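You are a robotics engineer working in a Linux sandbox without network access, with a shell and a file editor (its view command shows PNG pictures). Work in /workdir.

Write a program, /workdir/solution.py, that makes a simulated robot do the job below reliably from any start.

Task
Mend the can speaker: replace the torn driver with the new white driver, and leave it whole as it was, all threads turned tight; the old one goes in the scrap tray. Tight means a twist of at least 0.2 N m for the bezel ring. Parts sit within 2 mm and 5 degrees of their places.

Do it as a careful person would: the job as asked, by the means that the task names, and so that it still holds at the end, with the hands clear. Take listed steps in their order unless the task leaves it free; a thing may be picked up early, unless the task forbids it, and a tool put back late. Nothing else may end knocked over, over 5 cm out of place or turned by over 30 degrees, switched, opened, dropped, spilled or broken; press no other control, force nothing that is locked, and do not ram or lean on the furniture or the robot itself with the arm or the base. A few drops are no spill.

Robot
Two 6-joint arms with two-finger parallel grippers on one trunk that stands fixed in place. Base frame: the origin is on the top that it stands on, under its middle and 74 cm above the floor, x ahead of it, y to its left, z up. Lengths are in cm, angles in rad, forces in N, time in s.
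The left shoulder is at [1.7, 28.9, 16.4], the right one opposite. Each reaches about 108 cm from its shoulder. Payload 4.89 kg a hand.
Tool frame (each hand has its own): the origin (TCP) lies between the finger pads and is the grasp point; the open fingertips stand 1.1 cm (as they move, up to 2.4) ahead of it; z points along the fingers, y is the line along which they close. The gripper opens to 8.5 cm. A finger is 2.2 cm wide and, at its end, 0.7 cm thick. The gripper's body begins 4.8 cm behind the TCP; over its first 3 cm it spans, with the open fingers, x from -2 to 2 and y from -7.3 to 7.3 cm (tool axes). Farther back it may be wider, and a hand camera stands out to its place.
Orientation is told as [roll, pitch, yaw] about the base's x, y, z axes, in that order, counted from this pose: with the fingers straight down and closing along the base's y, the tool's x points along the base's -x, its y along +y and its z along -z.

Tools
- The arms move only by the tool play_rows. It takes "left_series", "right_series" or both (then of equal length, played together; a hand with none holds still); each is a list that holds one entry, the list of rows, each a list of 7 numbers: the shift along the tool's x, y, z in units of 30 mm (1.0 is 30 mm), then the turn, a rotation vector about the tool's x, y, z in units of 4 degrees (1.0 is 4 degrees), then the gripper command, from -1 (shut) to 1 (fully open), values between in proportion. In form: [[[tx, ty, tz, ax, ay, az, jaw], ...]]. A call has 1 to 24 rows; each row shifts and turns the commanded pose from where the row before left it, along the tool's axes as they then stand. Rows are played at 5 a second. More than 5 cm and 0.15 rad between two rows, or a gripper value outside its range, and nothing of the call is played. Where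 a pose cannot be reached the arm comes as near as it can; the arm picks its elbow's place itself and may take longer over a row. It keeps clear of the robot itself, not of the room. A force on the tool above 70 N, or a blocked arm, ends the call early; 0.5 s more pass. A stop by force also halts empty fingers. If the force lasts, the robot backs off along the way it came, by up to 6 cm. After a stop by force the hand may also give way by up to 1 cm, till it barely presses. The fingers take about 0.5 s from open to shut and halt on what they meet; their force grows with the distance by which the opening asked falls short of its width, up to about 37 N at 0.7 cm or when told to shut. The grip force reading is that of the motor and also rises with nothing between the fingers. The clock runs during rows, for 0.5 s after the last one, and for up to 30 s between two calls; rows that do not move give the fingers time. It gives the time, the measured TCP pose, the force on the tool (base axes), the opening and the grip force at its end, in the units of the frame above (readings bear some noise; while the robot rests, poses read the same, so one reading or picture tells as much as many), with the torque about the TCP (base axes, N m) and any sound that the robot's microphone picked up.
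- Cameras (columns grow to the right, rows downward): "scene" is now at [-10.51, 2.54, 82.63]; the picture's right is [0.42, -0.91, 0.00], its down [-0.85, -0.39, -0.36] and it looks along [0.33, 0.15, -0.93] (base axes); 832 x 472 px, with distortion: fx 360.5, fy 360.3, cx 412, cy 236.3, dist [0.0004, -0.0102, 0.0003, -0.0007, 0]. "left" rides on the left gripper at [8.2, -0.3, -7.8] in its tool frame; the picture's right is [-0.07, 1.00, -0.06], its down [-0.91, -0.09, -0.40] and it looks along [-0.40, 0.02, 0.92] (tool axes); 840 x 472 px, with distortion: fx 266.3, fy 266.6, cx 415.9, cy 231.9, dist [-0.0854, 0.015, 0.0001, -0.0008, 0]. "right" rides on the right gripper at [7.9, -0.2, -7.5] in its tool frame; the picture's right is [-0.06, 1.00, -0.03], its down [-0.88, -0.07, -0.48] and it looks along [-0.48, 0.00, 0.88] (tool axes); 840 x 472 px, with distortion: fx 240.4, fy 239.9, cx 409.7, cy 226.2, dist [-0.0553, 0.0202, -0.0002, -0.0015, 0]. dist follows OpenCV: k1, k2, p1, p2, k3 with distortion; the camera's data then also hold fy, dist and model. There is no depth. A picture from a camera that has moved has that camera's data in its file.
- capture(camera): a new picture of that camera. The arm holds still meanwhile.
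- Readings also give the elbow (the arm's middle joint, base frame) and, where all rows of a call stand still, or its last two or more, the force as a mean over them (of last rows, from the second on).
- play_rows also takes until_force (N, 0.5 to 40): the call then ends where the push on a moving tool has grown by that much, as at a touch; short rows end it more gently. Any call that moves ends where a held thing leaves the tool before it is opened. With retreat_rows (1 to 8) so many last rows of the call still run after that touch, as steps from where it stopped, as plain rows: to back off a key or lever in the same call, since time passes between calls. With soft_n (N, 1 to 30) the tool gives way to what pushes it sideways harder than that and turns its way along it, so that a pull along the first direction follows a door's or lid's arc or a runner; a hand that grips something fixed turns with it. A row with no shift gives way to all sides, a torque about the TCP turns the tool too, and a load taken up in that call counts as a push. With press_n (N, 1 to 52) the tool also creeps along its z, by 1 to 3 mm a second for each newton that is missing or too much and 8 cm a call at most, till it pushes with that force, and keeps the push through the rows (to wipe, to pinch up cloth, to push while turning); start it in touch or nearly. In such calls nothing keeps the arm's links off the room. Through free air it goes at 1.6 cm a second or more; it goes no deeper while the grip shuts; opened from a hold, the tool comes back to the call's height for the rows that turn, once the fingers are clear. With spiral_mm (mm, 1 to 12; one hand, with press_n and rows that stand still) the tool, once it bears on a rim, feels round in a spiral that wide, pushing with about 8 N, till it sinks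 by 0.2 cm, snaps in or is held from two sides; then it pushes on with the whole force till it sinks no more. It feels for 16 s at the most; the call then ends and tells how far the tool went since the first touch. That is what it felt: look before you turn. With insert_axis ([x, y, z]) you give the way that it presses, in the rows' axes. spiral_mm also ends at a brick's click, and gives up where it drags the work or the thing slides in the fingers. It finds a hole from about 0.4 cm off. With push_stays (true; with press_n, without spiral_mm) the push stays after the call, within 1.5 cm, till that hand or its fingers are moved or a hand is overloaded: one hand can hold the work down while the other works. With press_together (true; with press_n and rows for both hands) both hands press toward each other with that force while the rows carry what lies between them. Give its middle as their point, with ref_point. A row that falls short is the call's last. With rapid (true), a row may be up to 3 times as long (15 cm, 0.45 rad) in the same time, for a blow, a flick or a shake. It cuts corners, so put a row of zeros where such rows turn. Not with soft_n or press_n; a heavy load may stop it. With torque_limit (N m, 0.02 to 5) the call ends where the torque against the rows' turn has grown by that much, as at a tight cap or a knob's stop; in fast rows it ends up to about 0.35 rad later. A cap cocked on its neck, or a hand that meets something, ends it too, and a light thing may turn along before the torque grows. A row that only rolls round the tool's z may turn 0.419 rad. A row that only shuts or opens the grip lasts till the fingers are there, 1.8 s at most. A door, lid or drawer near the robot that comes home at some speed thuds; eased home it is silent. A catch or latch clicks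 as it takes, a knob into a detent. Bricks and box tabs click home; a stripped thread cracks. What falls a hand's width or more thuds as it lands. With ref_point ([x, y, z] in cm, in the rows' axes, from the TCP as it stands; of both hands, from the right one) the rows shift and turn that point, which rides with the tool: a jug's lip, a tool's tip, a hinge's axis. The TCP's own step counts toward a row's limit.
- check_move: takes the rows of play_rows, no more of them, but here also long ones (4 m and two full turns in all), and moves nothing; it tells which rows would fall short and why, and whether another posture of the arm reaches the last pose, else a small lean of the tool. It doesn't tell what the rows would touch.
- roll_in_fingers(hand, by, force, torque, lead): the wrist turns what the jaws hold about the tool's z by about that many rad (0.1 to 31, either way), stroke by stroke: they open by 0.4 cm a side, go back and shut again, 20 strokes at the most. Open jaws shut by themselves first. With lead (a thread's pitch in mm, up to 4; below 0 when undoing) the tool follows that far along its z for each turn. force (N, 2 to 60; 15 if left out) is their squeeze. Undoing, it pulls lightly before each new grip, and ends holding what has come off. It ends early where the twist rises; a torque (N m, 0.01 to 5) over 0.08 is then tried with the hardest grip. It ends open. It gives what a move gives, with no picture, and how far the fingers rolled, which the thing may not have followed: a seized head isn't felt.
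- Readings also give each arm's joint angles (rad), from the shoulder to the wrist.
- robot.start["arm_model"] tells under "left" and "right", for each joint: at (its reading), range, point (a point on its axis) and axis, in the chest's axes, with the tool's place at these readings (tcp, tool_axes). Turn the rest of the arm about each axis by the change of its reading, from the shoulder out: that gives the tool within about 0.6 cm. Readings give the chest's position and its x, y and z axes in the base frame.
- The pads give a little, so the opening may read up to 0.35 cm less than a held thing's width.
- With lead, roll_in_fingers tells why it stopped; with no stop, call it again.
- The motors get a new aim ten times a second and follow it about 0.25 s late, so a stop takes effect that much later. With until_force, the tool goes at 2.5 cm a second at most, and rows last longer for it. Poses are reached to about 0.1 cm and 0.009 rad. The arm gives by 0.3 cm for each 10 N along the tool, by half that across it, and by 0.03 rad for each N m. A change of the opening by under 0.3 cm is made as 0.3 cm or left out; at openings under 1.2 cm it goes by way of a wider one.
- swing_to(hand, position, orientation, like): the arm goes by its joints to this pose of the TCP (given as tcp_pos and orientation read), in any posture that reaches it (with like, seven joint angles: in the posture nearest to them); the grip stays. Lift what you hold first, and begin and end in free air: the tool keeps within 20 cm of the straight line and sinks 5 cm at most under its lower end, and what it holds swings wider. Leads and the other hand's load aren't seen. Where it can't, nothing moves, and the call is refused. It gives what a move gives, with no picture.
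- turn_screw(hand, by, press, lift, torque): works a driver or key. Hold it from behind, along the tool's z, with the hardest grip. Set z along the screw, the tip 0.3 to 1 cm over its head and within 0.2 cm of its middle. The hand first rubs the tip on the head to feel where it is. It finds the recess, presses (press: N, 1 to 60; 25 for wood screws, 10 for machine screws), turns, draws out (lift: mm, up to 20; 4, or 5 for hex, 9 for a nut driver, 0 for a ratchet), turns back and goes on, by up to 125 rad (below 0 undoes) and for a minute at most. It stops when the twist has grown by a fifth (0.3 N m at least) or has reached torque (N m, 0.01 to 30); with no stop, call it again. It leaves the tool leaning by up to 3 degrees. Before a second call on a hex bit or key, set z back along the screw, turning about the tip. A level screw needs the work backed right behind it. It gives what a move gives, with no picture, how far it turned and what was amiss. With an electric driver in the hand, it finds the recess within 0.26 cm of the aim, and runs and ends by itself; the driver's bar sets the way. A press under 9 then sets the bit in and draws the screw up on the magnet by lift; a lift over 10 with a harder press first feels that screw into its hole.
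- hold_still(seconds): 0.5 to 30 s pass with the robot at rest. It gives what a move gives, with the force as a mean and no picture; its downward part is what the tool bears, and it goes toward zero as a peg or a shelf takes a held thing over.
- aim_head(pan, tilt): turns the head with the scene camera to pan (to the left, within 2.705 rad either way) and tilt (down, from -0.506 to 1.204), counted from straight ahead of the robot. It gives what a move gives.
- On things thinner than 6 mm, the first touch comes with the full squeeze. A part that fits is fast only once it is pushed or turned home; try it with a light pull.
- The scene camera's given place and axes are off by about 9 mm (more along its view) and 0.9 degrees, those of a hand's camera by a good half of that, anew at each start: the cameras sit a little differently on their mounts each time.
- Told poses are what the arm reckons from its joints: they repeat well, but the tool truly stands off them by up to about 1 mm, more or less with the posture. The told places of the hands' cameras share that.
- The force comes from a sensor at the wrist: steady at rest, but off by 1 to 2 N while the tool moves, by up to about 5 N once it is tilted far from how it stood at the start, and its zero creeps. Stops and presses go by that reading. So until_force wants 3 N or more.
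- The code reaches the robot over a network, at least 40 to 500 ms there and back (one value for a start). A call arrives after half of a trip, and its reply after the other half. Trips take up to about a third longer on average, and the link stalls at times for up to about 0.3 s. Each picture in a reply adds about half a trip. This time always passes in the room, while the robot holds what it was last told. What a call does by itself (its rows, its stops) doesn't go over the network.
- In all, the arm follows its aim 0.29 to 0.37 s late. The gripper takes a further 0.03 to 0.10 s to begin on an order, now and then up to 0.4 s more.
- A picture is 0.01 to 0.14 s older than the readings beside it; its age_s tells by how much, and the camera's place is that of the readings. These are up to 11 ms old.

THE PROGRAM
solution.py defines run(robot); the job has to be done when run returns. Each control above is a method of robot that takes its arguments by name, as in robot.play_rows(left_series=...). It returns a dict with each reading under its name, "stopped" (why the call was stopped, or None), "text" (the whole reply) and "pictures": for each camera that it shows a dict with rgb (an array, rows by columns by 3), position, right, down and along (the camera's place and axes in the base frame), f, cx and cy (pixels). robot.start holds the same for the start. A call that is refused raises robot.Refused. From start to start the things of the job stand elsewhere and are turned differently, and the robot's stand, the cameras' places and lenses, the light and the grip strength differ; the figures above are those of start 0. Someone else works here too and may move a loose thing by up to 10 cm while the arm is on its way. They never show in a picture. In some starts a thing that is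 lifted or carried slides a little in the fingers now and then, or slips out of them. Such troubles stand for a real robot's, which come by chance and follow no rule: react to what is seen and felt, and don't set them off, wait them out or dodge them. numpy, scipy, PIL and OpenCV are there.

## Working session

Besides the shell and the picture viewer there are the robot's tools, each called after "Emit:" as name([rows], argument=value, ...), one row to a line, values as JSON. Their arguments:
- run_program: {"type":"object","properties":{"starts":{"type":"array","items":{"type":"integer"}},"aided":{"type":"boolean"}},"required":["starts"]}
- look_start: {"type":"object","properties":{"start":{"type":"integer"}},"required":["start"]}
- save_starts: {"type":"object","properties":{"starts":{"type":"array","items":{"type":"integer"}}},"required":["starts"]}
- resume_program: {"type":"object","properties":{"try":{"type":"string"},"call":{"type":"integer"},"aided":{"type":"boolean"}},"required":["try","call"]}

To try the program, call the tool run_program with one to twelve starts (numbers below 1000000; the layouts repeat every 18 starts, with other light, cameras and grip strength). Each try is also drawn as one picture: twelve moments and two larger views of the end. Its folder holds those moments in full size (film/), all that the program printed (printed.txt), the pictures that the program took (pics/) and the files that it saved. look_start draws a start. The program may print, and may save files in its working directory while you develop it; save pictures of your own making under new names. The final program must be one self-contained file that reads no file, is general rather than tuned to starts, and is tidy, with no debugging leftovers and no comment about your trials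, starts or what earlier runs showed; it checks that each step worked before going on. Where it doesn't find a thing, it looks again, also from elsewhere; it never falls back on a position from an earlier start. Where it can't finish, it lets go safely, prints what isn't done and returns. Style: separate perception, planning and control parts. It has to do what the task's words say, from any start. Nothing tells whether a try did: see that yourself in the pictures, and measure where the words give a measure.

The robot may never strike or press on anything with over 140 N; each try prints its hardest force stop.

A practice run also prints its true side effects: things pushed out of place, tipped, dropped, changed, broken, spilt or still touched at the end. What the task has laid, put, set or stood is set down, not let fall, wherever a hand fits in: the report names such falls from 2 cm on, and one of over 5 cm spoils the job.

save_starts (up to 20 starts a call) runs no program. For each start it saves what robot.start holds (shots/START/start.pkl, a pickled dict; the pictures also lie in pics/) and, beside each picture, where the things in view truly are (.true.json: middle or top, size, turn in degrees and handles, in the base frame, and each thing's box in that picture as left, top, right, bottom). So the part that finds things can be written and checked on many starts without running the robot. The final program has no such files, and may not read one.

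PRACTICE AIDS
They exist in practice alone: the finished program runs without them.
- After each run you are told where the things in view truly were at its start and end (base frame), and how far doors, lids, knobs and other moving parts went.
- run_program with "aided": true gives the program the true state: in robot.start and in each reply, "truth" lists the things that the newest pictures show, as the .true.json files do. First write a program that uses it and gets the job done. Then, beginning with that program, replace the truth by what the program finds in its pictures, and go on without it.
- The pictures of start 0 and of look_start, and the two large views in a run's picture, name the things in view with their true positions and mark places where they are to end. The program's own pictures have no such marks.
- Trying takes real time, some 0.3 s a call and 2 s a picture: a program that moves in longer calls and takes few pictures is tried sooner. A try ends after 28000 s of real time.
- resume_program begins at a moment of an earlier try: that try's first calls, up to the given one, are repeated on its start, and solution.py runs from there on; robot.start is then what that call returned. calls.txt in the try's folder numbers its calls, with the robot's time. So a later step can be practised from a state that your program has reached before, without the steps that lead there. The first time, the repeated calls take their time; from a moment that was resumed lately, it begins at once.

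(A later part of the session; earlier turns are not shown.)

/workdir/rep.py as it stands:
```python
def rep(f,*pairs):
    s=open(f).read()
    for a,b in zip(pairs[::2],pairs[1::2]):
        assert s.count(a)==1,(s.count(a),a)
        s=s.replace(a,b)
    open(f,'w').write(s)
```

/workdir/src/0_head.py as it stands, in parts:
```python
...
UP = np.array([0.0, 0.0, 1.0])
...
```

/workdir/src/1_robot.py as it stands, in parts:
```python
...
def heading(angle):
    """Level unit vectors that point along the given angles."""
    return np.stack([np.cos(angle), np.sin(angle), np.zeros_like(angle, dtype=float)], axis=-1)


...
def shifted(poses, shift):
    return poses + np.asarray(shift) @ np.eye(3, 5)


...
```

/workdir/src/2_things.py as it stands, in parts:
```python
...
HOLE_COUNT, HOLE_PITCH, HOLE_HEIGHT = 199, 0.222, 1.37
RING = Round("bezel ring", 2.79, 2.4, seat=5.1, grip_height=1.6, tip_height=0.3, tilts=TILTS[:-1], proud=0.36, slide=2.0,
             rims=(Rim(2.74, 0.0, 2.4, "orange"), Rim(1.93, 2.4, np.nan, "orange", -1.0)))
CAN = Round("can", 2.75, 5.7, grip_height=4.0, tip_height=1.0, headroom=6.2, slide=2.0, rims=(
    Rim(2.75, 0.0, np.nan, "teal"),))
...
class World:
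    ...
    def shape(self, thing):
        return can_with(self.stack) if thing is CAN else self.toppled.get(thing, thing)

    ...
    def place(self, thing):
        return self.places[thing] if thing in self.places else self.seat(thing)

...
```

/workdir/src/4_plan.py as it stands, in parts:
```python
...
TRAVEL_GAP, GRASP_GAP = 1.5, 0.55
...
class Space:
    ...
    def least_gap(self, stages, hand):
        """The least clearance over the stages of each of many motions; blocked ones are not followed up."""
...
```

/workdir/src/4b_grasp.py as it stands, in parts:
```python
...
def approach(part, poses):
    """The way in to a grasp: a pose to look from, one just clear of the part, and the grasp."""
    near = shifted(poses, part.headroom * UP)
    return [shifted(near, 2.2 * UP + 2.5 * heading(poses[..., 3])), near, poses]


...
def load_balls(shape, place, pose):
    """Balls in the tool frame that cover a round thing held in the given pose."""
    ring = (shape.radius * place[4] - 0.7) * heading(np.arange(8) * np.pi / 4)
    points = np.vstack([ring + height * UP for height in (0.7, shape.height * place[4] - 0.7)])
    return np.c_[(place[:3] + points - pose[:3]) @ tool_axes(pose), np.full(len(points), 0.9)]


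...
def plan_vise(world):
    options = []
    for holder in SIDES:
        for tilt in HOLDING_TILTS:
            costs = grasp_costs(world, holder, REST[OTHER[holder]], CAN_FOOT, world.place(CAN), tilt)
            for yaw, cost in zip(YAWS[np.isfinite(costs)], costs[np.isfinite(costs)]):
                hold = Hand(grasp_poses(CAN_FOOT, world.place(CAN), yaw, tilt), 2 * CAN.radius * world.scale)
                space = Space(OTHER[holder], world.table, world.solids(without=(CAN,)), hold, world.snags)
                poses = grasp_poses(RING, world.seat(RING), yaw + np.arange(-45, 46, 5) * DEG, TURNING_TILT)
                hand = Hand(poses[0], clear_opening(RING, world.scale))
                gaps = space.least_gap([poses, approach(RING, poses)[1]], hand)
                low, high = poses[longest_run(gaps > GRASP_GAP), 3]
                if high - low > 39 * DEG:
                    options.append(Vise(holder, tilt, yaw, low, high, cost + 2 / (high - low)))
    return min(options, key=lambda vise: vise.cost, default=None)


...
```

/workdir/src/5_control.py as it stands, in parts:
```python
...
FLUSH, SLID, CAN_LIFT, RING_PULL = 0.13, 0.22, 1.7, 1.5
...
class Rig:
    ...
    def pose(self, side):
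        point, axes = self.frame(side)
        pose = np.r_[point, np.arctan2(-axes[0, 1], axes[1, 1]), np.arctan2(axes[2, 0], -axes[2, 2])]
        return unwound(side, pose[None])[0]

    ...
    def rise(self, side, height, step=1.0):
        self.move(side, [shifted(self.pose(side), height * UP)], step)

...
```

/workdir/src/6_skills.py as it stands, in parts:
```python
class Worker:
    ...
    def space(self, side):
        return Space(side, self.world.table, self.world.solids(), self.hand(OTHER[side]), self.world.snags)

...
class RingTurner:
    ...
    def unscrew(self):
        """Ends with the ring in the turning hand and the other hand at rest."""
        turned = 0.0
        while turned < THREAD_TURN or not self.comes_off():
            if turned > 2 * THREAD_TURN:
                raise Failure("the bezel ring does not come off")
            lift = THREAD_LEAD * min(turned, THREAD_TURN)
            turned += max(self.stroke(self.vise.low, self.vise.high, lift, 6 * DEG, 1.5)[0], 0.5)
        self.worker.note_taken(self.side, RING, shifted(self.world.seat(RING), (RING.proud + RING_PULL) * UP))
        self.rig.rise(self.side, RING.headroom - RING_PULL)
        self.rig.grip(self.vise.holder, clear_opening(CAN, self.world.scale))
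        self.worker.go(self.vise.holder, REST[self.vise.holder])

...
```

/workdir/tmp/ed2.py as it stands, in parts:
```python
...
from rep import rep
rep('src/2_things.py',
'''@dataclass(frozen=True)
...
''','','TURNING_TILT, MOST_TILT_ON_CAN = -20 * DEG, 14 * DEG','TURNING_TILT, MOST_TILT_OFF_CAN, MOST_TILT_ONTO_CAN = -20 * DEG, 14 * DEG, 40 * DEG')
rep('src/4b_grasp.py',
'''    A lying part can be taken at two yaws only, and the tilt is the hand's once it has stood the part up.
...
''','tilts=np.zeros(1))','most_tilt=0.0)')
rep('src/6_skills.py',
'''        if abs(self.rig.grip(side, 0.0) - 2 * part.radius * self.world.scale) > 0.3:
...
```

```bash
cd /workdir && cat src/7_job.py src/3_see.py
```

```text
# ======================================================================================
# The job
# ======================================================================================

MOST_STEPS = 32


class Repair:
    """Picks each step from how the things stand, so that it can go on after any mishap."""

    def __init__(self, robot):
        self.worker = Worker(robot)
        self.world = self.worker.world
        self.ready = False
        self.work_spot = None      # where the can was found fit to be worked on
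        self.home = None           # where the can has to be put back
        self.feeling = None        # how a hand comes down on the can to feel its top
        self.felt_whole = None     # what it felt before the speaker was opened
        self.tight = False

    def is_seated(self, part):
        return part in self.world.stack and part not in self.world.places

    def is_scrapped(self):
        return TORN_DRIVER in self.world.places and self.world.support(self.world.places[TORN_DRIVER]) is TRAY

    def next_step(self):
        stack = self.world.stack
        if not self.ready:
            return self.get_ready
        if not self.tight and (self.work_spot is None or distance(self.work_spot, self.world.place(CAN)) > 1.5):
            return self.make_room
        if stack != MENDED[:len(stack)] or not all(map(self.is_seated, stack)):
            return self.take_off_ring if self.is_seated(RING) else partial(self.put_aside, stack[-1])
        if not self.is_scrapped():
            return partial(self.put_aside, TORN_DRIVER)
        for part in MENDED:
            if not self.is_seated(part):
                return partial(self.turn_up if part in self.world.toppled else self.fit, part)
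        if not self.tight:
            return self.tighten_ring
        return None if self.home is None else self.put_can_back

    def undone(self):
        goals = {"the torn driver is not in the tray": self.is_scrapped(),
                 "the white driver is not in the can": self.is_seated(WHITE_DRIVER),
                 "the speaker is not closed tight": self.tight,
                 "the speaker is not back at its place": self.home is None}
        return [complaint for complaint, reached in goals.items() if not reached]

    def planned(self, part, *choices):
        """The carry to the first choice of targets that has one within reach."""
        for targets in choices:
            carry = plan_carry(self.world, part, targets, self.worker.held)
            if carry:
                return carry
        raise Failure(f"there is no room to move the {part.name}")

    def parking_spots(self, part):
        near = self.worker.held.place if part is CAN else self.world.place(CAN)
        spots = free_spots(self.world, part, near, 2.5)
        return sorted(spots, key=lambda spot: distance(spot, near) + abs(spot[0] - ROOMIEST_X))[:25]

    def planned_aside(self, part):
        return self.planned(part, tray_spots(self.world) if part is TORN_DRIVER else [], self.parking_spots(part))

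    def move(self, part, carry):
        if not self.worker.held:
            self.worker.take(carry, part)
        self.worker.set_down(carry)
        self.worker.rest(carry.side)

    def stands_right(self, part, proud=0.0):
        return -2 * FLUSH < self.worker.feel_top(part, self.feeling) - self.felt_whole < proud + FLUSH

    def turner(self):
        vise = plan_vise(self.world)
        if vise is None:
            self.work_spot = None
            raise Failure("there is no room for both hands at the can")
        turner = RingTurner(self.worker, vise)
        turner.close_in()
        return turner

    # ----- steps -----

    def get_ready(self):
        self.worker.leave_start()
        self.worker.survey_room()
        self.worker.calibrate()
        self.world.places = {CAN: self.world.places[CAN]}
        self.worker.survey_room()
        self.worker.sought = [thing for thing in LOOSE_THINGS if thing in (*self.world.places, *PARTS)]
        self.ready = True

    def make_room(self):
        carry = plan_work_spot(self.world)
        if carry:
            self.worker.take(carry, CAN)
            if self.home is None:
                self.home = self.worker.held.place
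            self.move(CAN, carry)
        self.feeling = plan_feeling(self.world)
        if self.feeling is None:
            raise Failure("there is no room to work on the can")
        self.work_spot = self.world.place(CAN).copy()

    def take_off_ring(self):
        if self.felt_whole is None:
            self.felt_whole = self.worker.feel_top(GRILLE, self.feeling)
        self.turner().unscrew()
        self.worker.glance(OTHER[self.worker.held.side])
        self.put_aside(RING)

    def put_aside(self, part):
        was_toppled = part in self.world.toppled
        self.move(part, self.planned_aside(part))
        if was_toppled:
            self.world.lose_track_of(part)

    def turn_up(self, part):
        """Turns a toppled part toward upright; where there is no room for that, it is moved as it lies."""
        if plan_carry(self.world, part, self.parking_spots(part)) is None:
            self.world.toppled[part] = replace(self.world.toppled[part], turn=0.0, tilts=TILTS)
        self.put_aside(part)

    def fit(self, part):
        carry = plan_carry(self.world, part, [self.world.seat(part)], most_tilt=MOST_TILT_ONTO_CAN)
        if carry is None:
            self.put_aside(part)
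            return
        self.worker.take(carry, part)
        self.worker.seat(carry)
        self.worker.rest(carry.side)
        if not self.stands_right(part, 1.4 * part.proud):
            self.world.places[part] = self.world.seat(part)
            raise Failure(f"the {part.name} does not stand at its height")

    def tighten_ring(self):
        tight = self.turner().tighten()
        self.worker.withdraw()
        if not (tight and self.stands_right(RING)):
            self.world.places[GRILLE] = self.world.seat(GRILLE)
            raise Failure("the bezel ring did not screw down on the grille")
        self.tight = True

    def put_can_back(self):
        nearby = [np.r_[spot[:3], self.home[3:]] for spot in free_spots(self.world, CAN, self.home, 1.0)[:8]]
        self.move(CAN, self.planned(CAN, [self.home], nearby))
        self.home = None

    # ----- mishaps -----

    def recover(self, failure):
        """Frees both hands and brings them to rest."""
        worker = self.worker
        if isinstance(failure, Missed) and failure.thing in PARTS:
            self.world.lose_track_of(failure.thing)
        if not worker.note_loss():
            self.world.snags = [*self.world.snags, failure] if isinstance(failure, Blocked) else []
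        if worker.held:
            self.put_aside(worker.held.part)
        worker.withdraw()

    def give_up(self):
        worker = self.worker
        with suppress(Failure):
            worker.note_loss()
            if worker.held:
                worker.rig.touch(worker.held.side, worker.rig.pose(worker.held.side)[2] - self.world.table)
                worker.let_go()
        with suppress(Failure):
            worker.withdraw()
        print("Not done:", "; ".join(self.undone()) or "the last look at the work")

    def carry_out(self):
        step = self.get_ready
        for _ in range(MOST_STEPS):
            try:
                step()
                if self.ready:
                    self.worker.survey()
                step = self.next_step()
            except Failure as failure:
                print("Trouble:", failure)
                step = partial(self.recover, failure)
            if step is None:
                print("The speaker is mended.")
                return
        self.give_up()


def run(robot):
    Repair(robot).carry_out()
# ======================================================================================
# Perception
# ======================================================================================

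LIKELY, AGREED, CERTAIN = 0.35, 0.52, 0.6


def colour_cues(rgb):
    """Maps that rise by about one or more across the edge of a thing of that colour."""
    red, green, blue = cv2.split(np.log(rgb + 8))
    light = (red + green + blue) / 3
    redness = np.log(np.maximum(rgb[..., 0] - rgb[..., 1], 0) + 10)
    return {"orange": np.minimum(red - green, green - blue) / 0.5 + redness,
            "red": redness / 0.5,
            "teal": (np.minimum(green, blue) - red) / 0.4,
            "yellow": (green - blue - np.abs(red - green)) / 0.4,
            "light": light / 0.4,
            "white": (2 * blue - light) / 0.5,
            "any": cv2.GaussianBlur(cv2.merge([light, 3 * (red - green), 3 * (green - blue)]), (0, 0), 1.0) / 0.06}


class View:
    """A picture with its camera; `fix` is the mount's error as a turn and a shift in camera axes."""

    def __init__(self, picture, fix=np.zeros(6)):
        self.lens = picture
        self.rgb = cv2.GaussianBlur(np.asarray(picture["rgb"], np.float32), (0, 0), 0.6)
        self.cues = colour_cues(self.rgb)
        told_axes = np.array([picture["right"], picture["down"], picture["along"]], float).T
        self.axes = told_axes @ Rotation.from_rotvec(fix[:3]).as_matrix()
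        self.eye = np.array(picture["position"], float) + told_axes @ fix[3:]

    def project(self, points):
        x, y, depth = np.moveaxis(((points - self.eye) @ self.axes).astype(np.float32), -1, 0)
        depth = np.where(depth > 0.35 * np.hypot(x, y), depth, np.float32(np.nan))
        x, y = x / depth, y / depth
        k1, k2, p1, p2, k3 = map(float, self.lens.get("dist", np.zeros(5)))
        r2 = x * x + y * y
        stretch = 1 + r2 * (k1 + r2 * (k2 + r2 * k3)) + 2 * (p1 * y + p2 * x)
        return (self.lens["cx"] + self.lens["f"] * (x * stretch + p2 * r2),
                self.lens["cy"] + self.lens.get("fy", self.lens["f"]) * (y * stretch + p1 * r2))

    def sample(self, image, points):
        """The image's values at the points; NaN where they are out of the picture."""
        columns, rows = (np.nan_to_num(pixels, nan=-9).astype(np.float32) for pixels in self.project(points))
        return cv2.remap(image, columns, rows, cv2.INTER_LINEAR, borderValue=(np.nan,) * 3)

    def change(self, image, points, step):
        return self.sample(image, points - step) - self.sample(image, points + step)

    def contrast(self, cue, points, step):
        """From -1 to 1: how the cue falls across an edge, or for "any" how edge-like the picture is there."""
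        across = self.change(self.cues[cue], points, step)
        if cue != "any":
            return np.tanh(across)
        along = self.change(self.cues[cue], points, np.cross(UP, step))
        return (dot(across, across) - dot(along, along)) / (dot(across, across) + dot(along, along) + 1)

    def likeness(self, shape, places, reach):
        """For each place, how well the colours on both sides of the shape's edges agree: up to 1."""
        total = weights = 0
        for points, outward, cue, weight in shape.edges(places, self.eye, 32):
            total += weight * np.nan_to_num(self.contrast(cue, points, reach * outward)).mean(axis=1)
            weights += abs(weight) * np.isfinite(points[..., 2]).mean(axis=1)
        return total / np.maximum(weights, 1e-6)

    def stain(self, shape, place):
        """How much yellower than under any lamp the rim of a white or grey shape would be at this place."""
        if isinstance(shape, Panel) or not shape.colourless:
            return 0.0
        rim = 0.92 * shape.radius * heading(np.linspace(0, 2 * np.pi, 40)) + shape.rims[0].far * UP
        red, _, blue = np.nan_to_num(self.sample(self.rgb, place[:3] + place[4] * rim[None]))[0].T + 8
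        return max(np.median(np.log(red / blue)) - 0.27, 0.0)


def lattice(spread, step):
    """All combinations of whole steps within plus or minus the spread."""
    counts = np.floor(np.asarray(spread) / step + 1e-6)
    axes = [np.arange(-count, count + 1) for count in counts]
    return np.stack(np.meshgrid(*axes, indexing="ij"), axis=-1).reshape(-1, len(counts)) * step


def scan(view, shape, guess, spread, reach):
    """Likeness of the shape on a lattice of places round the guess."""
    step = reach * np.array([1, 1, 1, 1 / shape.radius, 0.5 / shape.radius])
    places = guess + lattice(spread, step)
    chunks = np.array_split(places, 1 + len(places) // 1000)
    return places, np.concatenate([view.likeness(shape, chunk, reach) for chunk in chunks])


def peaks(places, scores, count):
    """The best few places that lie well apart."""
    for _ in range(count):
        best = places[np.argmax(scores)]
        yield best
        scores = np.where(distance(places, best) < 3, -np.inf, scores)


def match(view, shape, guess, spread, reach):
    places, scores = scan(view, shape, guess, spread, reach)
    return places[np.argmax(scores)], scores.max()


def edge_offsets(view, shape, place, window):
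    """Points of the shape's sharp edges, their outward directions and how far out each edge shows."""
    steps = np.linspace(-window, window, 41)
    pixel = 0.7 * np.linalg.norm(place[:3] + shape.height * UP - view.eye) / view.lens["f"]
    found = []
    for points, outward, cue, weight in shape.edges(place[None], view.eye, 120):
        probes, step = points[0][:, None] + steps[:, None] * outward[:, None], pixel * outward[:, None]
        agrees = 0 if cue == "any" else np.tanh(3 * weight * view.change(view.cues[cue], probes, step))
        strength = np.nan_to_num(np.linalg.norm(view.change(view.rgb, probes, step), axis=-1) * (1 + agrees))
        best = strength.argmax(axis=1)
        clear = (strength.max(axis=1) > 12) & (best > 0) & (best < len(steps) - 1)
        found.append((points[0][clear], outward[clear], steps[best[clear]]))
    return [np.concatenate(column) for column in zip(*found)]


def pinpoint(view, shape, place, free_height=False):
    """Fits a round shape to the sharp edges near it."""
    for window in (0.3, 0.18, 0.12):
        points, outward, offsets = edge_offsets(view, shape, place, window)
        rays = points - view.eye
        slopes = np.c_[outward[:, :2], -free_height * dot(outward, rays) / rays[:, 2]]
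        shift = np.zeros(3)
        for tolerance in np.geomspace(window, 0.025, 8):
            weights = 1 / (1 + ((offsets - slopes @ shift) / tolerance) ** 2)
            shift = np.linalg.solve(slopes.T * weights @ slopes + 0.01 * np.eye(3), slopes.T * weights @ offsets)
        place = shifted(place, shift)
    return place


def centre_on_holes(view, place):
    """The grille's place by the middle of the holes in its face, provided that they all show."""
    points = place[:3] + place[4] * (HOLE_HEIGHT * UP + lattice([2.2, 2.2, 0], 0.02)).reshape(221, 221, 3)
    light = cv2.GaussianBlur(np.nan_to_num(view.sample(view.cues["light"], points)), (0, 0), 1.5)
    depth = np.min([np.roll(light, step, (0, 1)) + np.roll(light, -step, (0, 1)) - 2 * light
                    for step in np.array([[5, 0], [4, 4], [0, 5], [4, -4]])], axis=0)
    holes = points[(depth == cv2.dilate(depth, np.ones((9, 9)))) & (depth > 0.3 * np.percentile(depth, 99))]
    neighbours = np.sum(np.abs(distance(holes[:, None], holes) / place[4] - HOLE_PITCH) < 0.06, axis=1)
    holes = holes[(neighbours >= 3) & (distance(holes, place) < 2.0 * place[4])]
    return np.r_[holes.mean(axis=0)[:2], place[2:]] if abs(len(holes) - HOLE_COUNT) < 10 else place


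def look(view, shape, place, spread=1.0, free_height=False):
    """A round shape's exact place if it shows near the given one, else None."""
    place, score = match(view, shape, place, [spread, spread, spread * free_height, 0, 0], 0.16)
    if score < LIKELY:
        return None
    place = pinpoint(view, shape, place, free_height)
    return centre_on_holes(view, place) if shape is GRILLE else place


def is_hidden(view, places, solids):
    """For each place, whether a solid stands on it or close before it in the line of sight."""
    rays = view.eye - places[:, :3]
    probes = places[:, :3] + np.array([0.5, 2.0, 4.0, 6.0])[:, None, None] * rays / rays[:, 2:]
    return sum((solid.distance(probes).min(axis=0) < 0.5 for solid in solids), np.zeros(len(places))) > 0


def find(views, shape, guess, spread, least_score, solids=()):
    """Searches an area, except where the solids hide it, and blends the views that show the shape."""
    flat = isinstance(shape, Panel)
    coarse, fine = (1.2, 0.45) if flat else (0.3, 0.2)
    nearby = [2.4, 2.4, 0, flat * 1.4 / shape.radius, 0.07 if flat else 0.1]
    best_score, best_fits = least_score, None
    for view in views:
        places, scores = scan(view, shape, guess, spread, coarse)
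        likely = scores > 0.3 * least_score
        scores[likely] *= ~is_hidden(view, places[likely], solids)
        for peak in peaks(places, scores, 1 if flat else 5):
            fits = []
            for other in views:
                place, score = match(other, shape, peak, nearby, fine)
                fits.append((place, score * ~is_hidden(other, place[None], solids)[0] - 2 * other.stain(shape, place)))
            if max(score for _, score in fits) > best_score:
                best_score, best_fits = max(score for _, score in fits), fits
    if best_fits is None:
        return None
    return np.mean([place for place, score in best_fits if score > 0.75 * best_score], axis=0)


def find_leaflet(overview, views, table):
    """The leaflet stands facing the work, beyond it or behind the mast; the views show only parts of it."""
    for x, yaw in ((38.0, 0.0), (-20.0, np.pi)):
        place = find([overview], LEAFLET, np.array([x, 0, table, yaw, 1]), [15, 25, 0, 0.6, 0], 0.25)
        if place is not None:
            for reach in (0.7, 0.3):
                places = place + lattice([5, 5, 0, 2, 2], 1) * reach * [1, 1, 0, 0.04, 0.04]
                place = places[np.argmax(sum(view.likeness(LEAFLET, places, reach) for view in views))]
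            return place
    return None


def find_front_edge(views, world):
    """The table's front edge as [x at y = 0, slope]: the clearest line beyond all that stands on it."""
    lines = np.array([35.0, 0.0]) + lattice([25, 0.4], np.array([0.5, 0.02]))
    for thing, place in world.places.items():
        lines = lines[lines @ [1, place[1]] > min(place[0] + 0.6 * thing.radius, 55)]
    ys = np.linspace(-35, 35, 60)
    points = np.stack(np.broadcast_arrays(lines[:, :1] + lines[:, 1:] * ys, ys, world.table), axis=-1)
    contrast = 0
    for view in views:
        before, beyond = (np.log(view.sample(view.rgb, points + [step, 0, 0]) + 8) for step in (-1.5, 1.5))
        change = np.nan_to_num(before - beyond)
        tint = change - 0.75 * change.mean(axis=-1, keepdims=True)
        contrast += np.linalg.norm(np.median(tint, axis=1), axis=-1)
    return lines[np.argmax(contrast)]


def search_area(world, thing):
    """A first guess and how far to search round it: near where the thing was last, or else all over the table."""
    middle, spread = (world.last_seen[thing][:2], (15, 15)) if thing in world.last_seen else ((15, 0), (24, 45))
    return np.r_[middle, world.table + 0.3, 0, world.scale], spread


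def find_on_table(views, world, thing):
    shape, (guess, spread) = world.shape(thing), search_area(world, thing)
    if isinstance(shape, Panel):
        return find(views, shape, np.r_[guess[:2], world.table, 0, 1], [*spread, 0, np.pi / 2, 0], CERTAIN)
    solids = [*MAST, *world.solids(without=(thing, TRAY, BOARD))]
    place = find(views, shape, guess, [*spread, 0, 0, 0.07], CERTAIN, solids)
    return None if place is None else world.standing(place)


def agreed_match(views, shape, guess, spread, solids):
    """The place near the guess that fits best in three views at once, and its score."""
    places = guess + lattice(spread, np.array([0.2, 0.2, 0.3, 0.1, 1.0]))
    scores = [view.likeness(shape, places, 0.2) * ~is_hidden(view, guess[None], solids) for view in views]
    agreed = np.sort(scores, axis=0)[-3:].mean(axis=0)
    place = places[np.argmax(agreed)]
    return place, agreed.max() - 2 * min(view.stain(shape, place) for view in views)


def find_strayed(views, world, part):
    """The shape and place of a part that may have fallen over or onto the can; no place if it does not show."""
    solids = [*MAST, *world.solids(without=(part, TRAY, BOARD))]
    guess, spread = search_area(world, part)
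    found = []
    for shape in (part, *TOPPLED.get(part, ())):
        for view in views:
            places, scores = scan(view, shape, guess, [*spread, 0, np.pi * bool(shape.lean), 0], 0.3)
            scores[scores > LIKELY] *= ~is_hidden(view, places[scores > LIKELY], solids)
            for peak in peaks(places, scores, 3):
                peak = np.r_[world.standing(peak)[:3], peak[3:]]
                found.append((shape, *agreed_match(views, shape, peak, [1.2, 1.2, 0, shape.lean / 2, 0], solids)))
    shape, place, score = max(found, key=lambda fit: fit[2])
    if score > AGREED:
        return shape, place
    place, score = agreed_match(views, part, world.seat(part), [2.4, 2.4, 0.9, 0, 0], MAST)
    return part, place if score > CERTAIN else None


def find_in_tray(views, world):
    """Where something lies in the tray, whichever way up; None if the tray is empty."""
    tray = TRAY.solid(world.places[TRAY])
    points = tray.centre + lattice([*tray.half[:2] - 1.3, 0], 0.25) @ tray.axes.T
    hues = [np.nan_to_num(view.sample(view.cues["yellow"], points[None]))[0] for view in views]
    covered = np.all([hue < 0.4 * np.percentile(hues, 80) for hue in hues], axis=0)
    return world.standing(points[covered].mean(axis=0)) if covered.mean() > 0.03 else None


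def find_anywhere(views, world, thing):
    """The shape and place of a missing thing; if it does not show, the next search is all over the table."""
    shape, place = thing, find_in_tray(views, world) if thing is TORN_DRIVER else None
    if place is None and thing in PARTS:
        shape, place = find_strayed(views, world, thing)
    if place is None:
        place = find_on_table(views, world, thing)
    if place is None:
        world.last_seen.pop(thing, None)
        raise Failure(f"the {thing.name} is nowhere to be seen")
    return shape, place


def is_in_place(views, world, thing):
    """Whether the thing still shows where it was seen or left last."""
    if thing not in world.places:
        return False
    reach, least = (0.45, CERTAIN) if isinstance(thing, Panel) else (0.2, LIKELY)
    return any(match(view, shape, world.places[thing], [0.6, 0.6, 0, 0, 0], reach)[1] > least
               for view in views for shape in {thing, world.shape(thing)})


def sighting(view, shape, place):
    """What solve_mounts needs to know of one picture of the whole speaker; None if it does not show."""
    place = look(view, shape, place, 2.9, free_height=True)
    if place is None:
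        return None
    return view.eye, view.axes, ((place[:3] - view.eye) / place[4] + shape.height * UP) @ view.axes


def solve_mounts(sightings, top, scale):
    """The hand cameras' mount errors, with the speaker's top and scale, from each hand's sightings.

    A sighting is the camera's told place and axes and the top as seen in these axes at scale 1.
    """
    def misfit(unknown):
        hands = unknown[4:].reshape(2, 3, 3)
        terms = [(hands / np.array([[0.008], [0.5], [0.06]])).ravel()]
        for side, (turn, shift, arm_error) in zip(SIDES, hands):
            for eye, axes, seen in sightings[side]:
                error = ((unknown[:3] + arm_error - eye) @ axes - shift) @ Rotation.from_rotvec(turn).as_matrix()
                error -= unknown[3] * seen
                depth_error = seen * (error @ seen) / (seen @ seen)
                terms.append((error - 0.75 * depth_error) / (0.002 * np.linalg.norm(seen)))
        return np.concatenate(terms)

    result = least_squares(misfit, np.r_[top, scale, np.zeros(18)], loss="soft_l1")
    if min(map(len, sightings.values())) < 4 or np.sum(np.abs(result.fun) > 10) > 3:
        raise Failure("the pictures of the speaker do not agree")
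    return dict(zip(SIDES, result.x[4:].reshape(2, 9)[:, :6])), result.x[:3], result.x[3]
```

```bash
cd /workdir && cat build.sh lg.sh src/dev_log.py; cat tmp/sl.py; ls; ls tries | tail -20
```

```text
#!/bin/bash
cd /workdir; cat $(ls src/[0-9]*.py | LC_ALL=C sort) > solution.py
for f in "$@"; do cat src/dev_$f.py >> solution.py; done
python3 -m pyflakes solution.py 2>/dev/null | head; python3 -c "compile(open('solution.py').read(),'s','exec')"; wc -l solution.py
#!/bin/bash
# lg.sh run pattern before after
grep -v "STOP stopped\| rest(\|survey()" runs/$1/log.txt | grep -m${5:-1} -B$3 -A$4 "$2" | sed 's/  */ /g; s/-> None//' | cut -c1-170

# ---------------- development logging ----------------
import pickle, traceback, time
np.set_printoptions(precision=2, suppress=True, linewidth=200)
_L = dict(n=0, depth=0, t=0, truth={}, looks=[], caps=[], calls=0, states={})
_f = open('log.txt', 'w')
def log(*a):
    print('%6.1f #%d' % (_L['t'], _L['calls']), ' ' * _L['depth'], *a, file=_f, flush=True)
def _s(x):
    if isinstance(x, (Round, Panel)): return x.name
    if isinstance(x, Carry): return 'Carry(%s%s t%d %d>%d %s)' % (x.side, '*' if x.idle[2] > 50 else '', round(x.tilt / DEG), round(x.yaw_from / DEG), round(x.yaw_to / DEG), x.target[:3])
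    if isinstance(x, Vise): return 'Vise(%s t%d y%d %d..%d)' % (x.holder, round(x.tilt / DEG), round(x.yaw / DEG), round(x.low / DEG), round(x.high / DEG))
    if isinstance(x, float): return '%.2f' % x
    if isinstance(x, (list, tuple)): return '[' + ' '.join(map(_s, x[:3])) + ']'
    if isinstance(x, (str, int, np.ndarray, np.bool_)) or x is None: return str(x)
    return '.'
_TN = {'can': 'can speaker', 'grille': 'domed grille', 'brass driver': 'full-range driver'}
def _foot(t): return np.r_[t['centre'][:2], t['foot_top_z'][0]]
class _Spy:
    def __init__(s, r): s._r = r; s.start = r.start; s.Refused = r.Refused
    def __getattr__(s, name):
        def call(**k):
            r = getattr(s._r, name)(**k)
            _L['calls'] += 1
            if 't' in r: _L['t'] = r['t']; _L['last'] = {a: b for a, b in r.items() if a not in ('pictures', 'truth', 'text')}
            if _L['calls'] > 900: raise RuntimeError('too many calls')
            for a in r:
                if 'out of reach' in a: log('SHORT', a[:5], r[a])
            if r.get('stopped'): log('STOP', r['stopped'][:110])
            for line in r['text'].split('\n'):
                if 'ound' in line and 'round' not in line: log('SOUND', line)
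            if name == 'capture':
                _L['n'] += 1; r['pictures'][k['camera']]['n'] = _L['n']
                T = {t['name']: t for t in r.get('truth') or []}
                for n, t in T.items():
                    o = _L['truth'].get(n)
                    if o and 'centre' in t and (np.linalg.norm(np.subtract(t['centre'], o['centre'])) > 0.15 or abs(t['tilt'] - o['tilt']) > 2):
                        log('   truth', n, t['centre'], 'yaw', t['yaw'], 'tilt', t['tilt'])
                _L['truth'].update(T); _L['caps'].append((k['camera'], dict(_L['truth']), list(T), _L.get('last')))
            return r
        return call
def _wrap(owner, name, extra=None, quiet=False):
    f = owner[name] if isinstance(owner, dict) else getattr(owner, name)
    def g(*a, **k):
        head = name + '(' + ' '.join(x for x in map(_s, a) if x != '.') + ')'
        if not quiet: log(head)
        _L['depth'] += 1
        try: r = f(*a, **k)
        except Failure as e:
            if not getattr(e, 'told', 0): log('FAIL', head, e); e.told = 1
            raise
        finally: _L['depth'] -= 1
        if r is not None or extra or quiet: log(head if quiet else '', '->', _s(r), extra(*a) if extra else '')
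        return r
    if isinstance(owner, dict): owner[name] = g
    else: setattr(owner, name, g)
_look = look
def look(view, shape, place, *a, **k):
    r = _look(view, shape, place, *a, **k)
    t = _L['truth'].get(_TN.get(shape.name, shape.name))
    log('look', shape.name, 'pic', view.lens['n'], 'moved', None if r is None else (r - place)[:3], 'err', (r[:3] - _foot(t)) if t and r is not None else '', 'score %.2f' % view.likeness(shape, (place if r is None else r)[None], .16)[0])
    _L['looks'].append(dict(n=view.lens['n'], name=shape.name, stack=[p.name for p in _L['world'].stack], guess=place.copy(), result=r, eye=view.eye, axes=view.axes))
    return r
def _ft(rig, side): return 'F%s M%s' % (rig.force(side), np.array(rig.readings[side + '_moment']))
for _c in (Worker, RingTurner, Repair):
    for _n, _v in list(vars(_c).items()):
        if callable(_v) and _n[0] != '_' and _n not in 'hand space view poses arc yaw steps parking_spots stroke shut_on turner pull twist views_from_elsewhere next_step is_seated is_scrapped planned_aside regrip swing_open carry_out hover_over note_taken'.split():
            _wrap(_c, _n, quiet=_n in 'go note_places planned lower comes_off'.split())
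_wrap(RingTurner, 'stroke', lambda s, *a: _ft(s.rig, s.side) + ' u%s %.2f' % (s.idle_force, s.idle_twist) + ' | ' + _ft(s.rig, s.vise.holder), True)
_wrap(RingTurner, 'pull', None, True)
_wrap(RingTurner, 'twist', lambda s: 'yaw %.1f ' % (s.yaw() / DEG) + _ft(s.rig, s.side) + ' | ' + _ft(s.rig, s.vise.holder), True)
_wrap(Worker, 'shut_on', lambda s, side, p: 'w %.2f %s %s' % (s.rig.opening(side), s.rig.pose(side), s.rig.force(side)), True)
_wrap(Rig, 'touch', lambda s, side, *a: _ft(s, side), True)
_fot0 = find_on_table
def find_on_table(views, world, thing):
    r = _fot0(views, world, thing); t = _L['truth'].get(_TN.get(thing.name, thing.name))
    if r is not None or thing is not BRASS_DRIVER: log('found', thing.name, 'pic', views[0].lens['n'], r, 'err', (r[:3] - _foot(t)) if t and r is not None else '')
    return r
_fa0 = find_anywhere
def find_anywhere(views, world, thing):
    t0 = time.time(); r = _fa0(views, world, thing); t = _L['truth'].get(_TN.get(thing.name, thing.name))
    log('anywhere', thing.name, 'pic', views[0].lens['n'], len(views), type(r[0]).__name__, r[1], 'err', (r[1][:3] - _foot(t)) if t else '', '%.0fs' % (time.time() - t0))
    return r
_sm = solve_mounts
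def solve_mounts(*a):
    r = _sm(*a); log('mount', *[(m[:3] / DEG, m[3:]) for m in r[0].values()], r[1], '%.3f' % r[2], _L['truth'].get('bezel ring')); return r
_ri = RingTurner.__init__
def _ri2(s, w, v): log(_s(v)); _ri(s, w, v)
RingTurner.__init__ = _ri2
_wi = Worker.__init__
def _wi2(s, r): _wi(s, r); _L['world'] = s.world
Worker.__init__ = _wi2
MOST_STEPS = 24
_run = run
def run(robot):
    try: _run(_Spy(robot))
    except Exception: log(traceback.format_exc()); print(traceback.format_exc()[-600:])
    finally:
        log('END', [(n, t.get('centre'), t.get('yaw'), t.get('tilt')) for n, t in _L['truth'].items()])
        pickle.dump((_L['looks'], _L['caps']), open('looks.pkl', 'wb'))
import glob,re,sys
for f in sorted(glob.glob('runs/0*/log.txt')):
    if f[5:8]<sys.argv[1]: continue
    out=[];odd=False
    for l in open(f):
        m=re.search(r' take\(.*\) (\w+)',l)
        if m: out.append(' '+m[1][0].upper())
        if ' unscrew(' in l: out.append(' B')
        m=re.search(r' lower\(.*-> (\S+)',l)
        if m:
            h=float(m[1]); out.append('%.1f'%h if out[-1][0]==' ' else '/%.1f'%h)
            if abs(h)>(0.55 if out[-2]==' B' else 0.22): odd=True; out.append('!')
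        if 'FAIL' in l and ('left the tool' in l or 'slid' in l or 'slipped' in l): out.append('<OUT>' if 'slid ' not in l else '<slid>'); odd=True
    if odd: print(f[5:-8],''.join(out))
build.sh
cal.py
cal2.py
ex0.py
kin.py
lg.sh
lib0.py
m0.py
model0.py
mos.py
pics
rep.py
runs
shots
solution.py
src
start0
t1.py
tmpls: cannot access 'tries': No such file or directory
```

```bash
cd /workdir && ./lg.sh 043_start160 "comes_off" 8 30; python3 tmp/sl.py 036
```

```text
 224.3 #115 stroke(-1.40 0.17 0.30 0.10 1.50) -> [1.57 False] F[ 6.4 0.4 -4.8] M[ 0.14 -0.29 0.01] u[1.5 1.8 0.7] -0.07 | F[-6.1 2.6 4.2] M[-0.14 -0.29 0.51]
 231.3 #118 shut_on(left bezel ring)  w 6.03 [14.88 -5.92 8.24 -1.39 -0.35] [6.9 1.6 2.6]
 235.0 #119 stroke(-1.40 0.17 0.35 0.10 1.50) -> [1.57 False] F[5.5 3.8 5.4] M[ 0.32 -0.24 0.08] u[2. 1.1 1.2] -0.08 | F[-4.6 1.6 3.5] M[-0.05 -0.12 0.41]
 236.0 #120 pull() -> 0.30 
 237.0 #121 pull() -> 2.80 
 237.9 #122 pull() -> 2.90 
 238.9 #123 pull() -> 3.10 
 239.9 #124 pull() -> 3.20 
 239.9 #124 comes_off() -> True 
 247.2 #127 go(right [ 30. -16. 36. -0. 0.5])  
 247.2 #127 glance(right)
 247.2 #128 truth bezel ring [14.9, -6.1, 9.4] yaw 43.0 tilt 2
 247.2 #128 put_aside(bezel ring)
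 247.2 #128 planned(bezel ring [] [[ 23. -10. -0.4 0. 1.11] [23. -2. -0.4 0. 1.11] [23. 0. -0.4 0. 1.11]]) -> Carry(left t-20 10>0 [23. 0. -0.4]) 
 247.2 #128 move(bezel ring Carry(left t-20 10>0 [23. 0. -0.4]))
 247.2 #128 set_down(Carry(left t-20 10>0 [23. 0. -0.4]))
 250.9 #129 go(left [22.8 0.06 5.58 0. -0.35])  
 254.0 #132 touch(left 4.96) -> 5.54 F[ 0.6 -0.8 1. ] M[0.17 0.06 0.05]
 254.0 #132 lower([22.8 0.06 2.18 0. -0.35]) -> 3.36 
 255.2 #133 FAIL set_down(Carry(left t-20 10>0 [23. 0. -0.4])) the bezel ring found no firm stand
 255.2 #133 recover()
 255.2 #133 note_loss()
 255.2 #133 -> False 
 255.2 #133 put_aside(bezel ring)
 255.2 #133 planned(bezel ring [] [[ 23. -10. -0.4 0. 1.11] [ 25. -10. -0.4 0. 1.11] [ 25. -12. -0.4 0. 1.11]]) -> Carry(left t-20 10>15 [ 25. -10. -0.4]) 
 255.2 #133 move(bezel ring Carry(left t-20 10>15 [ 25. -10. -0.4]))
 255.2 #133 set_down(Carry(left t-20 10>15 [ 25. -10. -0.4]))
 258.1 #134 go(left [ 24.8 -10. 5.58 0.26 -0.35])  
 261.5 #136 touch(left 4.85) -> 4.33 F[-0.5 -0.4 4.5] M[ 0.28 -0.04 0.07]
 261.5 #136 lower([ 24.8 -10. 2.18 0.26 -0.35]) -> 2.15 
 262.6 #137 FAIL set_down(Carry(left t-20 10>15 [ 25. -10. -0.4])) the bezel ring found no firm stand
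 262.6 #137 recover()
 262.6 #137 note_loss()
 262.6 #137 -> False 
 262.6 #137 put_aside(bezel ring)
 262.6 #137 planned(bezel ring [] [[15. 4. -0.4 0. 1.11] [ 17. -20. 0.5 0. 1.11] [15. 6. -0.4 0. 1.11]]) -> Carry(left t-20 10>-95 [15. 6. -0.4]) 
 262.6 #137 move(bezel ring Carry(left t-20 10>-95 [15. 6. -0.4]))
 262.6 #137 set_down(Carry(left t-20 10>-95 [15. 6. -0.4]))
 267.8 #138 go(left [15.07 6.19 5.58 -1.66 -0.35])  
036_start127  C0.0 B0.1 G0.0 T<OUT> W0.2! G-0.0 B0.2 C-0.0
036_start129  C-0.0 B2.7!/2.7!/2.7!/2.8!/0.0 G0.0 T-0.0 W-0.0 G-0.0 B0.3 C0.0
036_start132  C-0.0 B-0.0 G0.1 T0.0 W0.1 G-0.1 B0.3 C1.8!
036_start138  C-0.0 B0.0 G0.1 T<OUT> W0.0 G-0.0 B0.4 C-0.0
036_start139  C0.0 B0.1 G0.0 T-0.0 W0.1 G<slid>/0.6! G<slid>/0.0 G-0.0 B0.4 C0.1
037_start142  C0.0 B0.1 G0.1 T0.5! W<OUT>
039_start150  C0.0 B0.1 G0.1 T0.0 W W<OUT>
039_start155  C-0.0 B0.1 G0.1 T0.0 W-0.0 G0.5!<slid>/0.6! G-0.1 B0.3 C0.0
039_start158  C1.6! B0.0 G0.0 T<OUT> T T T T T T T
039_start159  C0.0 B-0.0 G-0.0 T-0.0 W0.0 G0.2!/0.1 B0.5 C0.0
040_start158  C1.8! C0.0 B0.2 G0.0 T0.0 T<OUT> T0.5! W0.1 G-0.0 B1.8!/0.4! C0.0
041_start146  B0.0 G0.0 T T-0.2! W W W-0.1 W-0.0 G0.0 B0.3
041_start149  C0.0 B0.1 G0.1 T0.5! W
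041_start156  C0.0 B-0.0 G0.0 T T-0.2! W-0.0 W0.0 G0.3!/0.0 B0.4 C0.0
042_start146  B0.0 G0.0 T-0.0 W W-0.6! W-0.1 W-0.1 W W-0.0 G-0.0 B0.4
042_start147  C0.0 B0.1 G0.1 T0.0 W W-1.0! W-0.1 W-0.2 W-0.0 W-0.0 G-0.1 B0.3 C0.0
042_start149  C0.0 B0.1 G0.1 T0.0 W W-0.3! W W W W W W W W W
042_start151  B0.1 G0.0 T-0.0 W W-1.0! W-0.1
042_start154  B0.0 G0.1 T0.0 W W-0.2! W-0.0 W-0.0 G<slid>/0.4! G-0.0 B1.4!/1.3!/0.2
043_start160  C0.0 B3.4!/2.1!/2.1!/2.1!/2.5!/2.0!/2.0! C C C C C C C C
043_start162  C0.0 B-0.0 G0.1 T-0.0 W0.3! G0.4!<slid>/0.4! G-0.0 B0.4 C-0.0
043_start163  C-0.0 B0.1 G0.1 T0.0 W0.3! G-0.1 B0.2 C-0.0
043_start169  B-0.0 G0.1 T-0.0 W0.0 G<slid>/0.5! G-0.0 B0.5
```

```bash
cd /workdir && python3 - <<'E'
from rep import rep
rep('src/2_things.py','proud=0.36, slide=2.0,','proud=0.36, slide=2.35,','headroom=6.2, slide=2.0,','headroom=6.2, slide=2.35,')
rep('src/4b_grasp.py','''    """Balls in the tool frame that cover a round thing held in the given pose."""
    ring = (shape.radius * place[4] - 0.7) * heading(np.arange(8) * np.pi / 4)
    points = np.vstack([ring + height * UP for height in (0.7, shape.height * place[4] - 0.7)])
''','''    """Balls in the tool frame that cover a round thing held in the given pose, with room for it to slide."""
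    ring = (shape.radius * place[4] - 0.7) * heading(np.arange(8) * np.pi / 4)
    heights = {0.7, min(0.7, TRAVEL_GAP + 0.4 - shape.slide), shape.height * place[4] - 0.7}
    points = np.vstack([ring + height * UP for height in heights])
''','''                gaps = space.least_gap([poses, approach(RING, poses)[1]], hand)
''','''                near = approach(RING, poses)[1]
                gaps = space.least_gap([poses, near, shifted(near, RING.slide * UP)], hand)
''')
rep('src/6_skills.py','self.rig.rise(self.side, RING.headroom - RING_PULL)','self.rig.rise(self.side, RING.headroom + RING.slide - RING_PULL)')
E
./build.sh log; cat tmp/dry.py; (python3 tmp/dry.py 0:9 > tmp/d1.txt 2>&1 &  python3 tmp/dry.py 9:18 > tmp/d2.txt 2>&1; wait); cut -c1-220 tmp/d1.txt tmp/d2.txt
```

```text
1919 solution.py
import os; os.environ['OMP_NUM_THREADS']=os.environ['OPENBLAS_NUM_THREADS']='1'
exec(open('/workdir/tmp/load.py').read()); exec(open('/workdir/tmp/draw.py').read())
import io,contextlib,traceback
FAM=((0,1,4,5,6,10,13,14,16),(2,3,7,8,9,11,12,15,17))
def outline(t,p):
    if isinstance(t,Panel):
        a,b=t.axes(p[3]); a=a*[1,1,0]
        return np.array([p[:3]+p[4]*(i*a*t.length/2+j*b*t.width/2) for i in np.linspace(-1,1,7) for j in np.linspace(-1,1,15)])
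    return p[:3]+t.radius*p[4]*heading(np.arange(12)*np.pi/6)
def layout(seed):
    if seed<1000: return world_of(seed)
    R=np.random.default_rng(seed); F=[world_of(k) for k in FAM[seed%2]]; base=F[R.integers(9)]
    w=World(0.0,R.uniform(.96,1.14),base.front_edge)
    fixed=[np.r_[c,0]+r*heading(np.arange(24)*np.pi/12) for c,r in(((0,0),6),((6,42),7),((6,-42),7),((0,0),3))]
    for t in (LEAFLET,TRAY,BOARD,CAN,WHITE_DRIVER):
        while True:
            src=base if t is LEAFLET else F[R.integers(9)]
            p=src.places[t]+R.normal(0,1,5)*[1.5,1.5,0,.08,0]; p[2]=0
            if isinstance(t,Round): p[3:]=0,w.scale
            o=outline(t,p); others=fixed+[outline(a,b) for a,b in w.places.items() if not(t is WHITE_DRIVER and a is BOARD)]
            if min(distance(o[:,None],x[None]).min() for x in others)>(0.3 if t is LEAFLET else 1.5): break
        w.places[t]=w.standing(p) if t is WHITE_DRIVER else p
    return w
class FakeRobot:
    Refused=KeyError
    start={f'{s}_{k}':v for s in SIDES for k,v in dict(tcp_pos=REST[s][:3],orientation=[0,.5,0],gripper_width=8.5,force=[0,0,0],moment=[0,0,0]).items()}
def play(s,side,rows,**k):
    p,A=s.frame(side)
    for r in rows: p=p+A@np.array(r[:3])*3; A=A@Rotation.from_rotvec(np.array(r[3:6])*4*DEG).as_matrix()
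    s.readings[side+'_tcp_pos']=p; s.readings[side+'_orientation']=Rotation.from_matrix(A@FINGERS_DOWN).as_euler('xyz')
    if s.asked_opening[side]>0: s.readings[side+'_gripper_width']=s.asked_opening[side]
Rig.play=play; Rig.aim_head=lambda *a:None; Rig.picture=lambda *a:None
def touch(s,side,depth): s.rise(side,-2.5 if depth==3.2 else 1.4-depth); return s.pose(side)[2]
Rig.touch=touch
def shut_on(s,side,part): s.rig.grip(side,0); s.rig.readings[side+'_gripper_width']=2*part.radius*s.world.scale
Worker.shut_on=shut_on
for n in 'view survey glance sight check_grip'.split(): setattr(Worker,n,lambda *a:None)
RingTurner.comes_off=lambda s:(s.rig.rise(s.side,RING_PULL),True)[1]
RingTurner.tighten=lambda s:True
View=lambda p:None; sighting=lambda *a:1
def solve_mounts(S,top,scale):
    print('views',*map(len,S.values()),end=' ')
    if min(map(len,S.values()))<4: raise Failure('views')
    return {},top,scale
def sc(c): return 'None' if c is None else '%s%s%d'%(c.side[0],'*' if c.idle[2]>50 else '',round(c.tilt/DEG))
_take=Worker.take
def take(s,c,p): print(p.name[0].upper()+sc(c),end=' '); _take(s,c,p)
Worker.take=take
def dry(seed):
    L=layout(seed); job=Repair(FakeRobot()); w=job.world
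    def room(s): w.table,w.scale,w.front_edge,w.places=L.table,L.scale,L.front_edge,{a:b.copy() for a,b in L.places.items()}
    Worker.survey_room=room; t=time.time(); print(seed,end=' ')
    try:
        for i in range(20):
            st=job.next_step()
            if st is None: print('OK',end=' '); break
            st()
        else: print('FAIL loop',end=' ')
    except Failure as e: print('FAIL',e,[f.name for f in traceback.extract_tb(e.__traceback__)][1:5],end=' ')
    print('%.0fs'%(time.time()-t),flush=True); return job
if __name__=='__main__':
    for a in sys.argv[1:]:
        for k in (range(*map(int,a.split(':'))) if ':' in a else [int(a)]): dry(k)
0 views 6 6 Cl0 Gl0 Tr*0 Wl*-24 Gl0 Br0 Cl0 OK 25s
1 views 6 6 Cl0 Gl0 Tr*0 Wl*24 Gl0 Br0 Cl0 OK 49s
2 views 6 6 Gl0 Tl0 Wr0 Gl0 Bl0 OK 8s
3 views 6 6 Cr0 Gr*0 Tr0 Wr0 Gr*0 Br0 Cr0 OK 19s
4 views 6 6 Cr0 Gr0 Tr*0 Wl*0 Gr0 Br0 Cr0 OK 43s
5 views 6 6 Cr0 Gr0 Tr*0 Wr0 Gr0 Br0 Cr0 OK 16s
6 views 6 6 Cl0 Gl0 Tr0 Wl*0 Gl0 Bl0 Cl0 OK 39s
7 views 6 6 Gl0 Tl0 Wr*0 Gl0 Bl0 OK 7s
8 views 6 6 Cr0 Gl0 Tl0 Wl0 Gl0 Bl0 Cr0 OK 30s
9 views 6 6 Cl0 Gl0 Tl*0 Wl0 Gl0 Bl0 Cl0 OK 21s
10 views 6 6 Gl0 Tr*0 Wl0 Gl0 Bl0 OK 10s
11 views 6 6 Cl0 Gr0 Tl*0 Wl0 Gr0 Bl0 Cl0 OK 79s
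12 views 6 6 Cl0 Gl0 Tl*0 Wr0 Gl0 Bl*0 Cl0 OK 16s
13 views 6 6 Cr*12 Gr0 Tr*0 Wl*12 Gr0 Br0 Cr*12 OK 41s
14 views 6 6 Cl12 Gl0 Tl0 Tl24 Wl*-12 Gl0 Bl0 Cl12 OK 93s
15 views 6 6 Cl0 Gl0 Tl*0 Wl0 Gl0 Br*0 Cl0 OK 39s
16 views 6 6 Cl0 Gr0 Tr0 Wl*12 Gr0 Bl0 Cl0 OK 18s
17 views 6 6 Gl0 Tl0 Wl0 Gl0 Bl0 OK 6s
```

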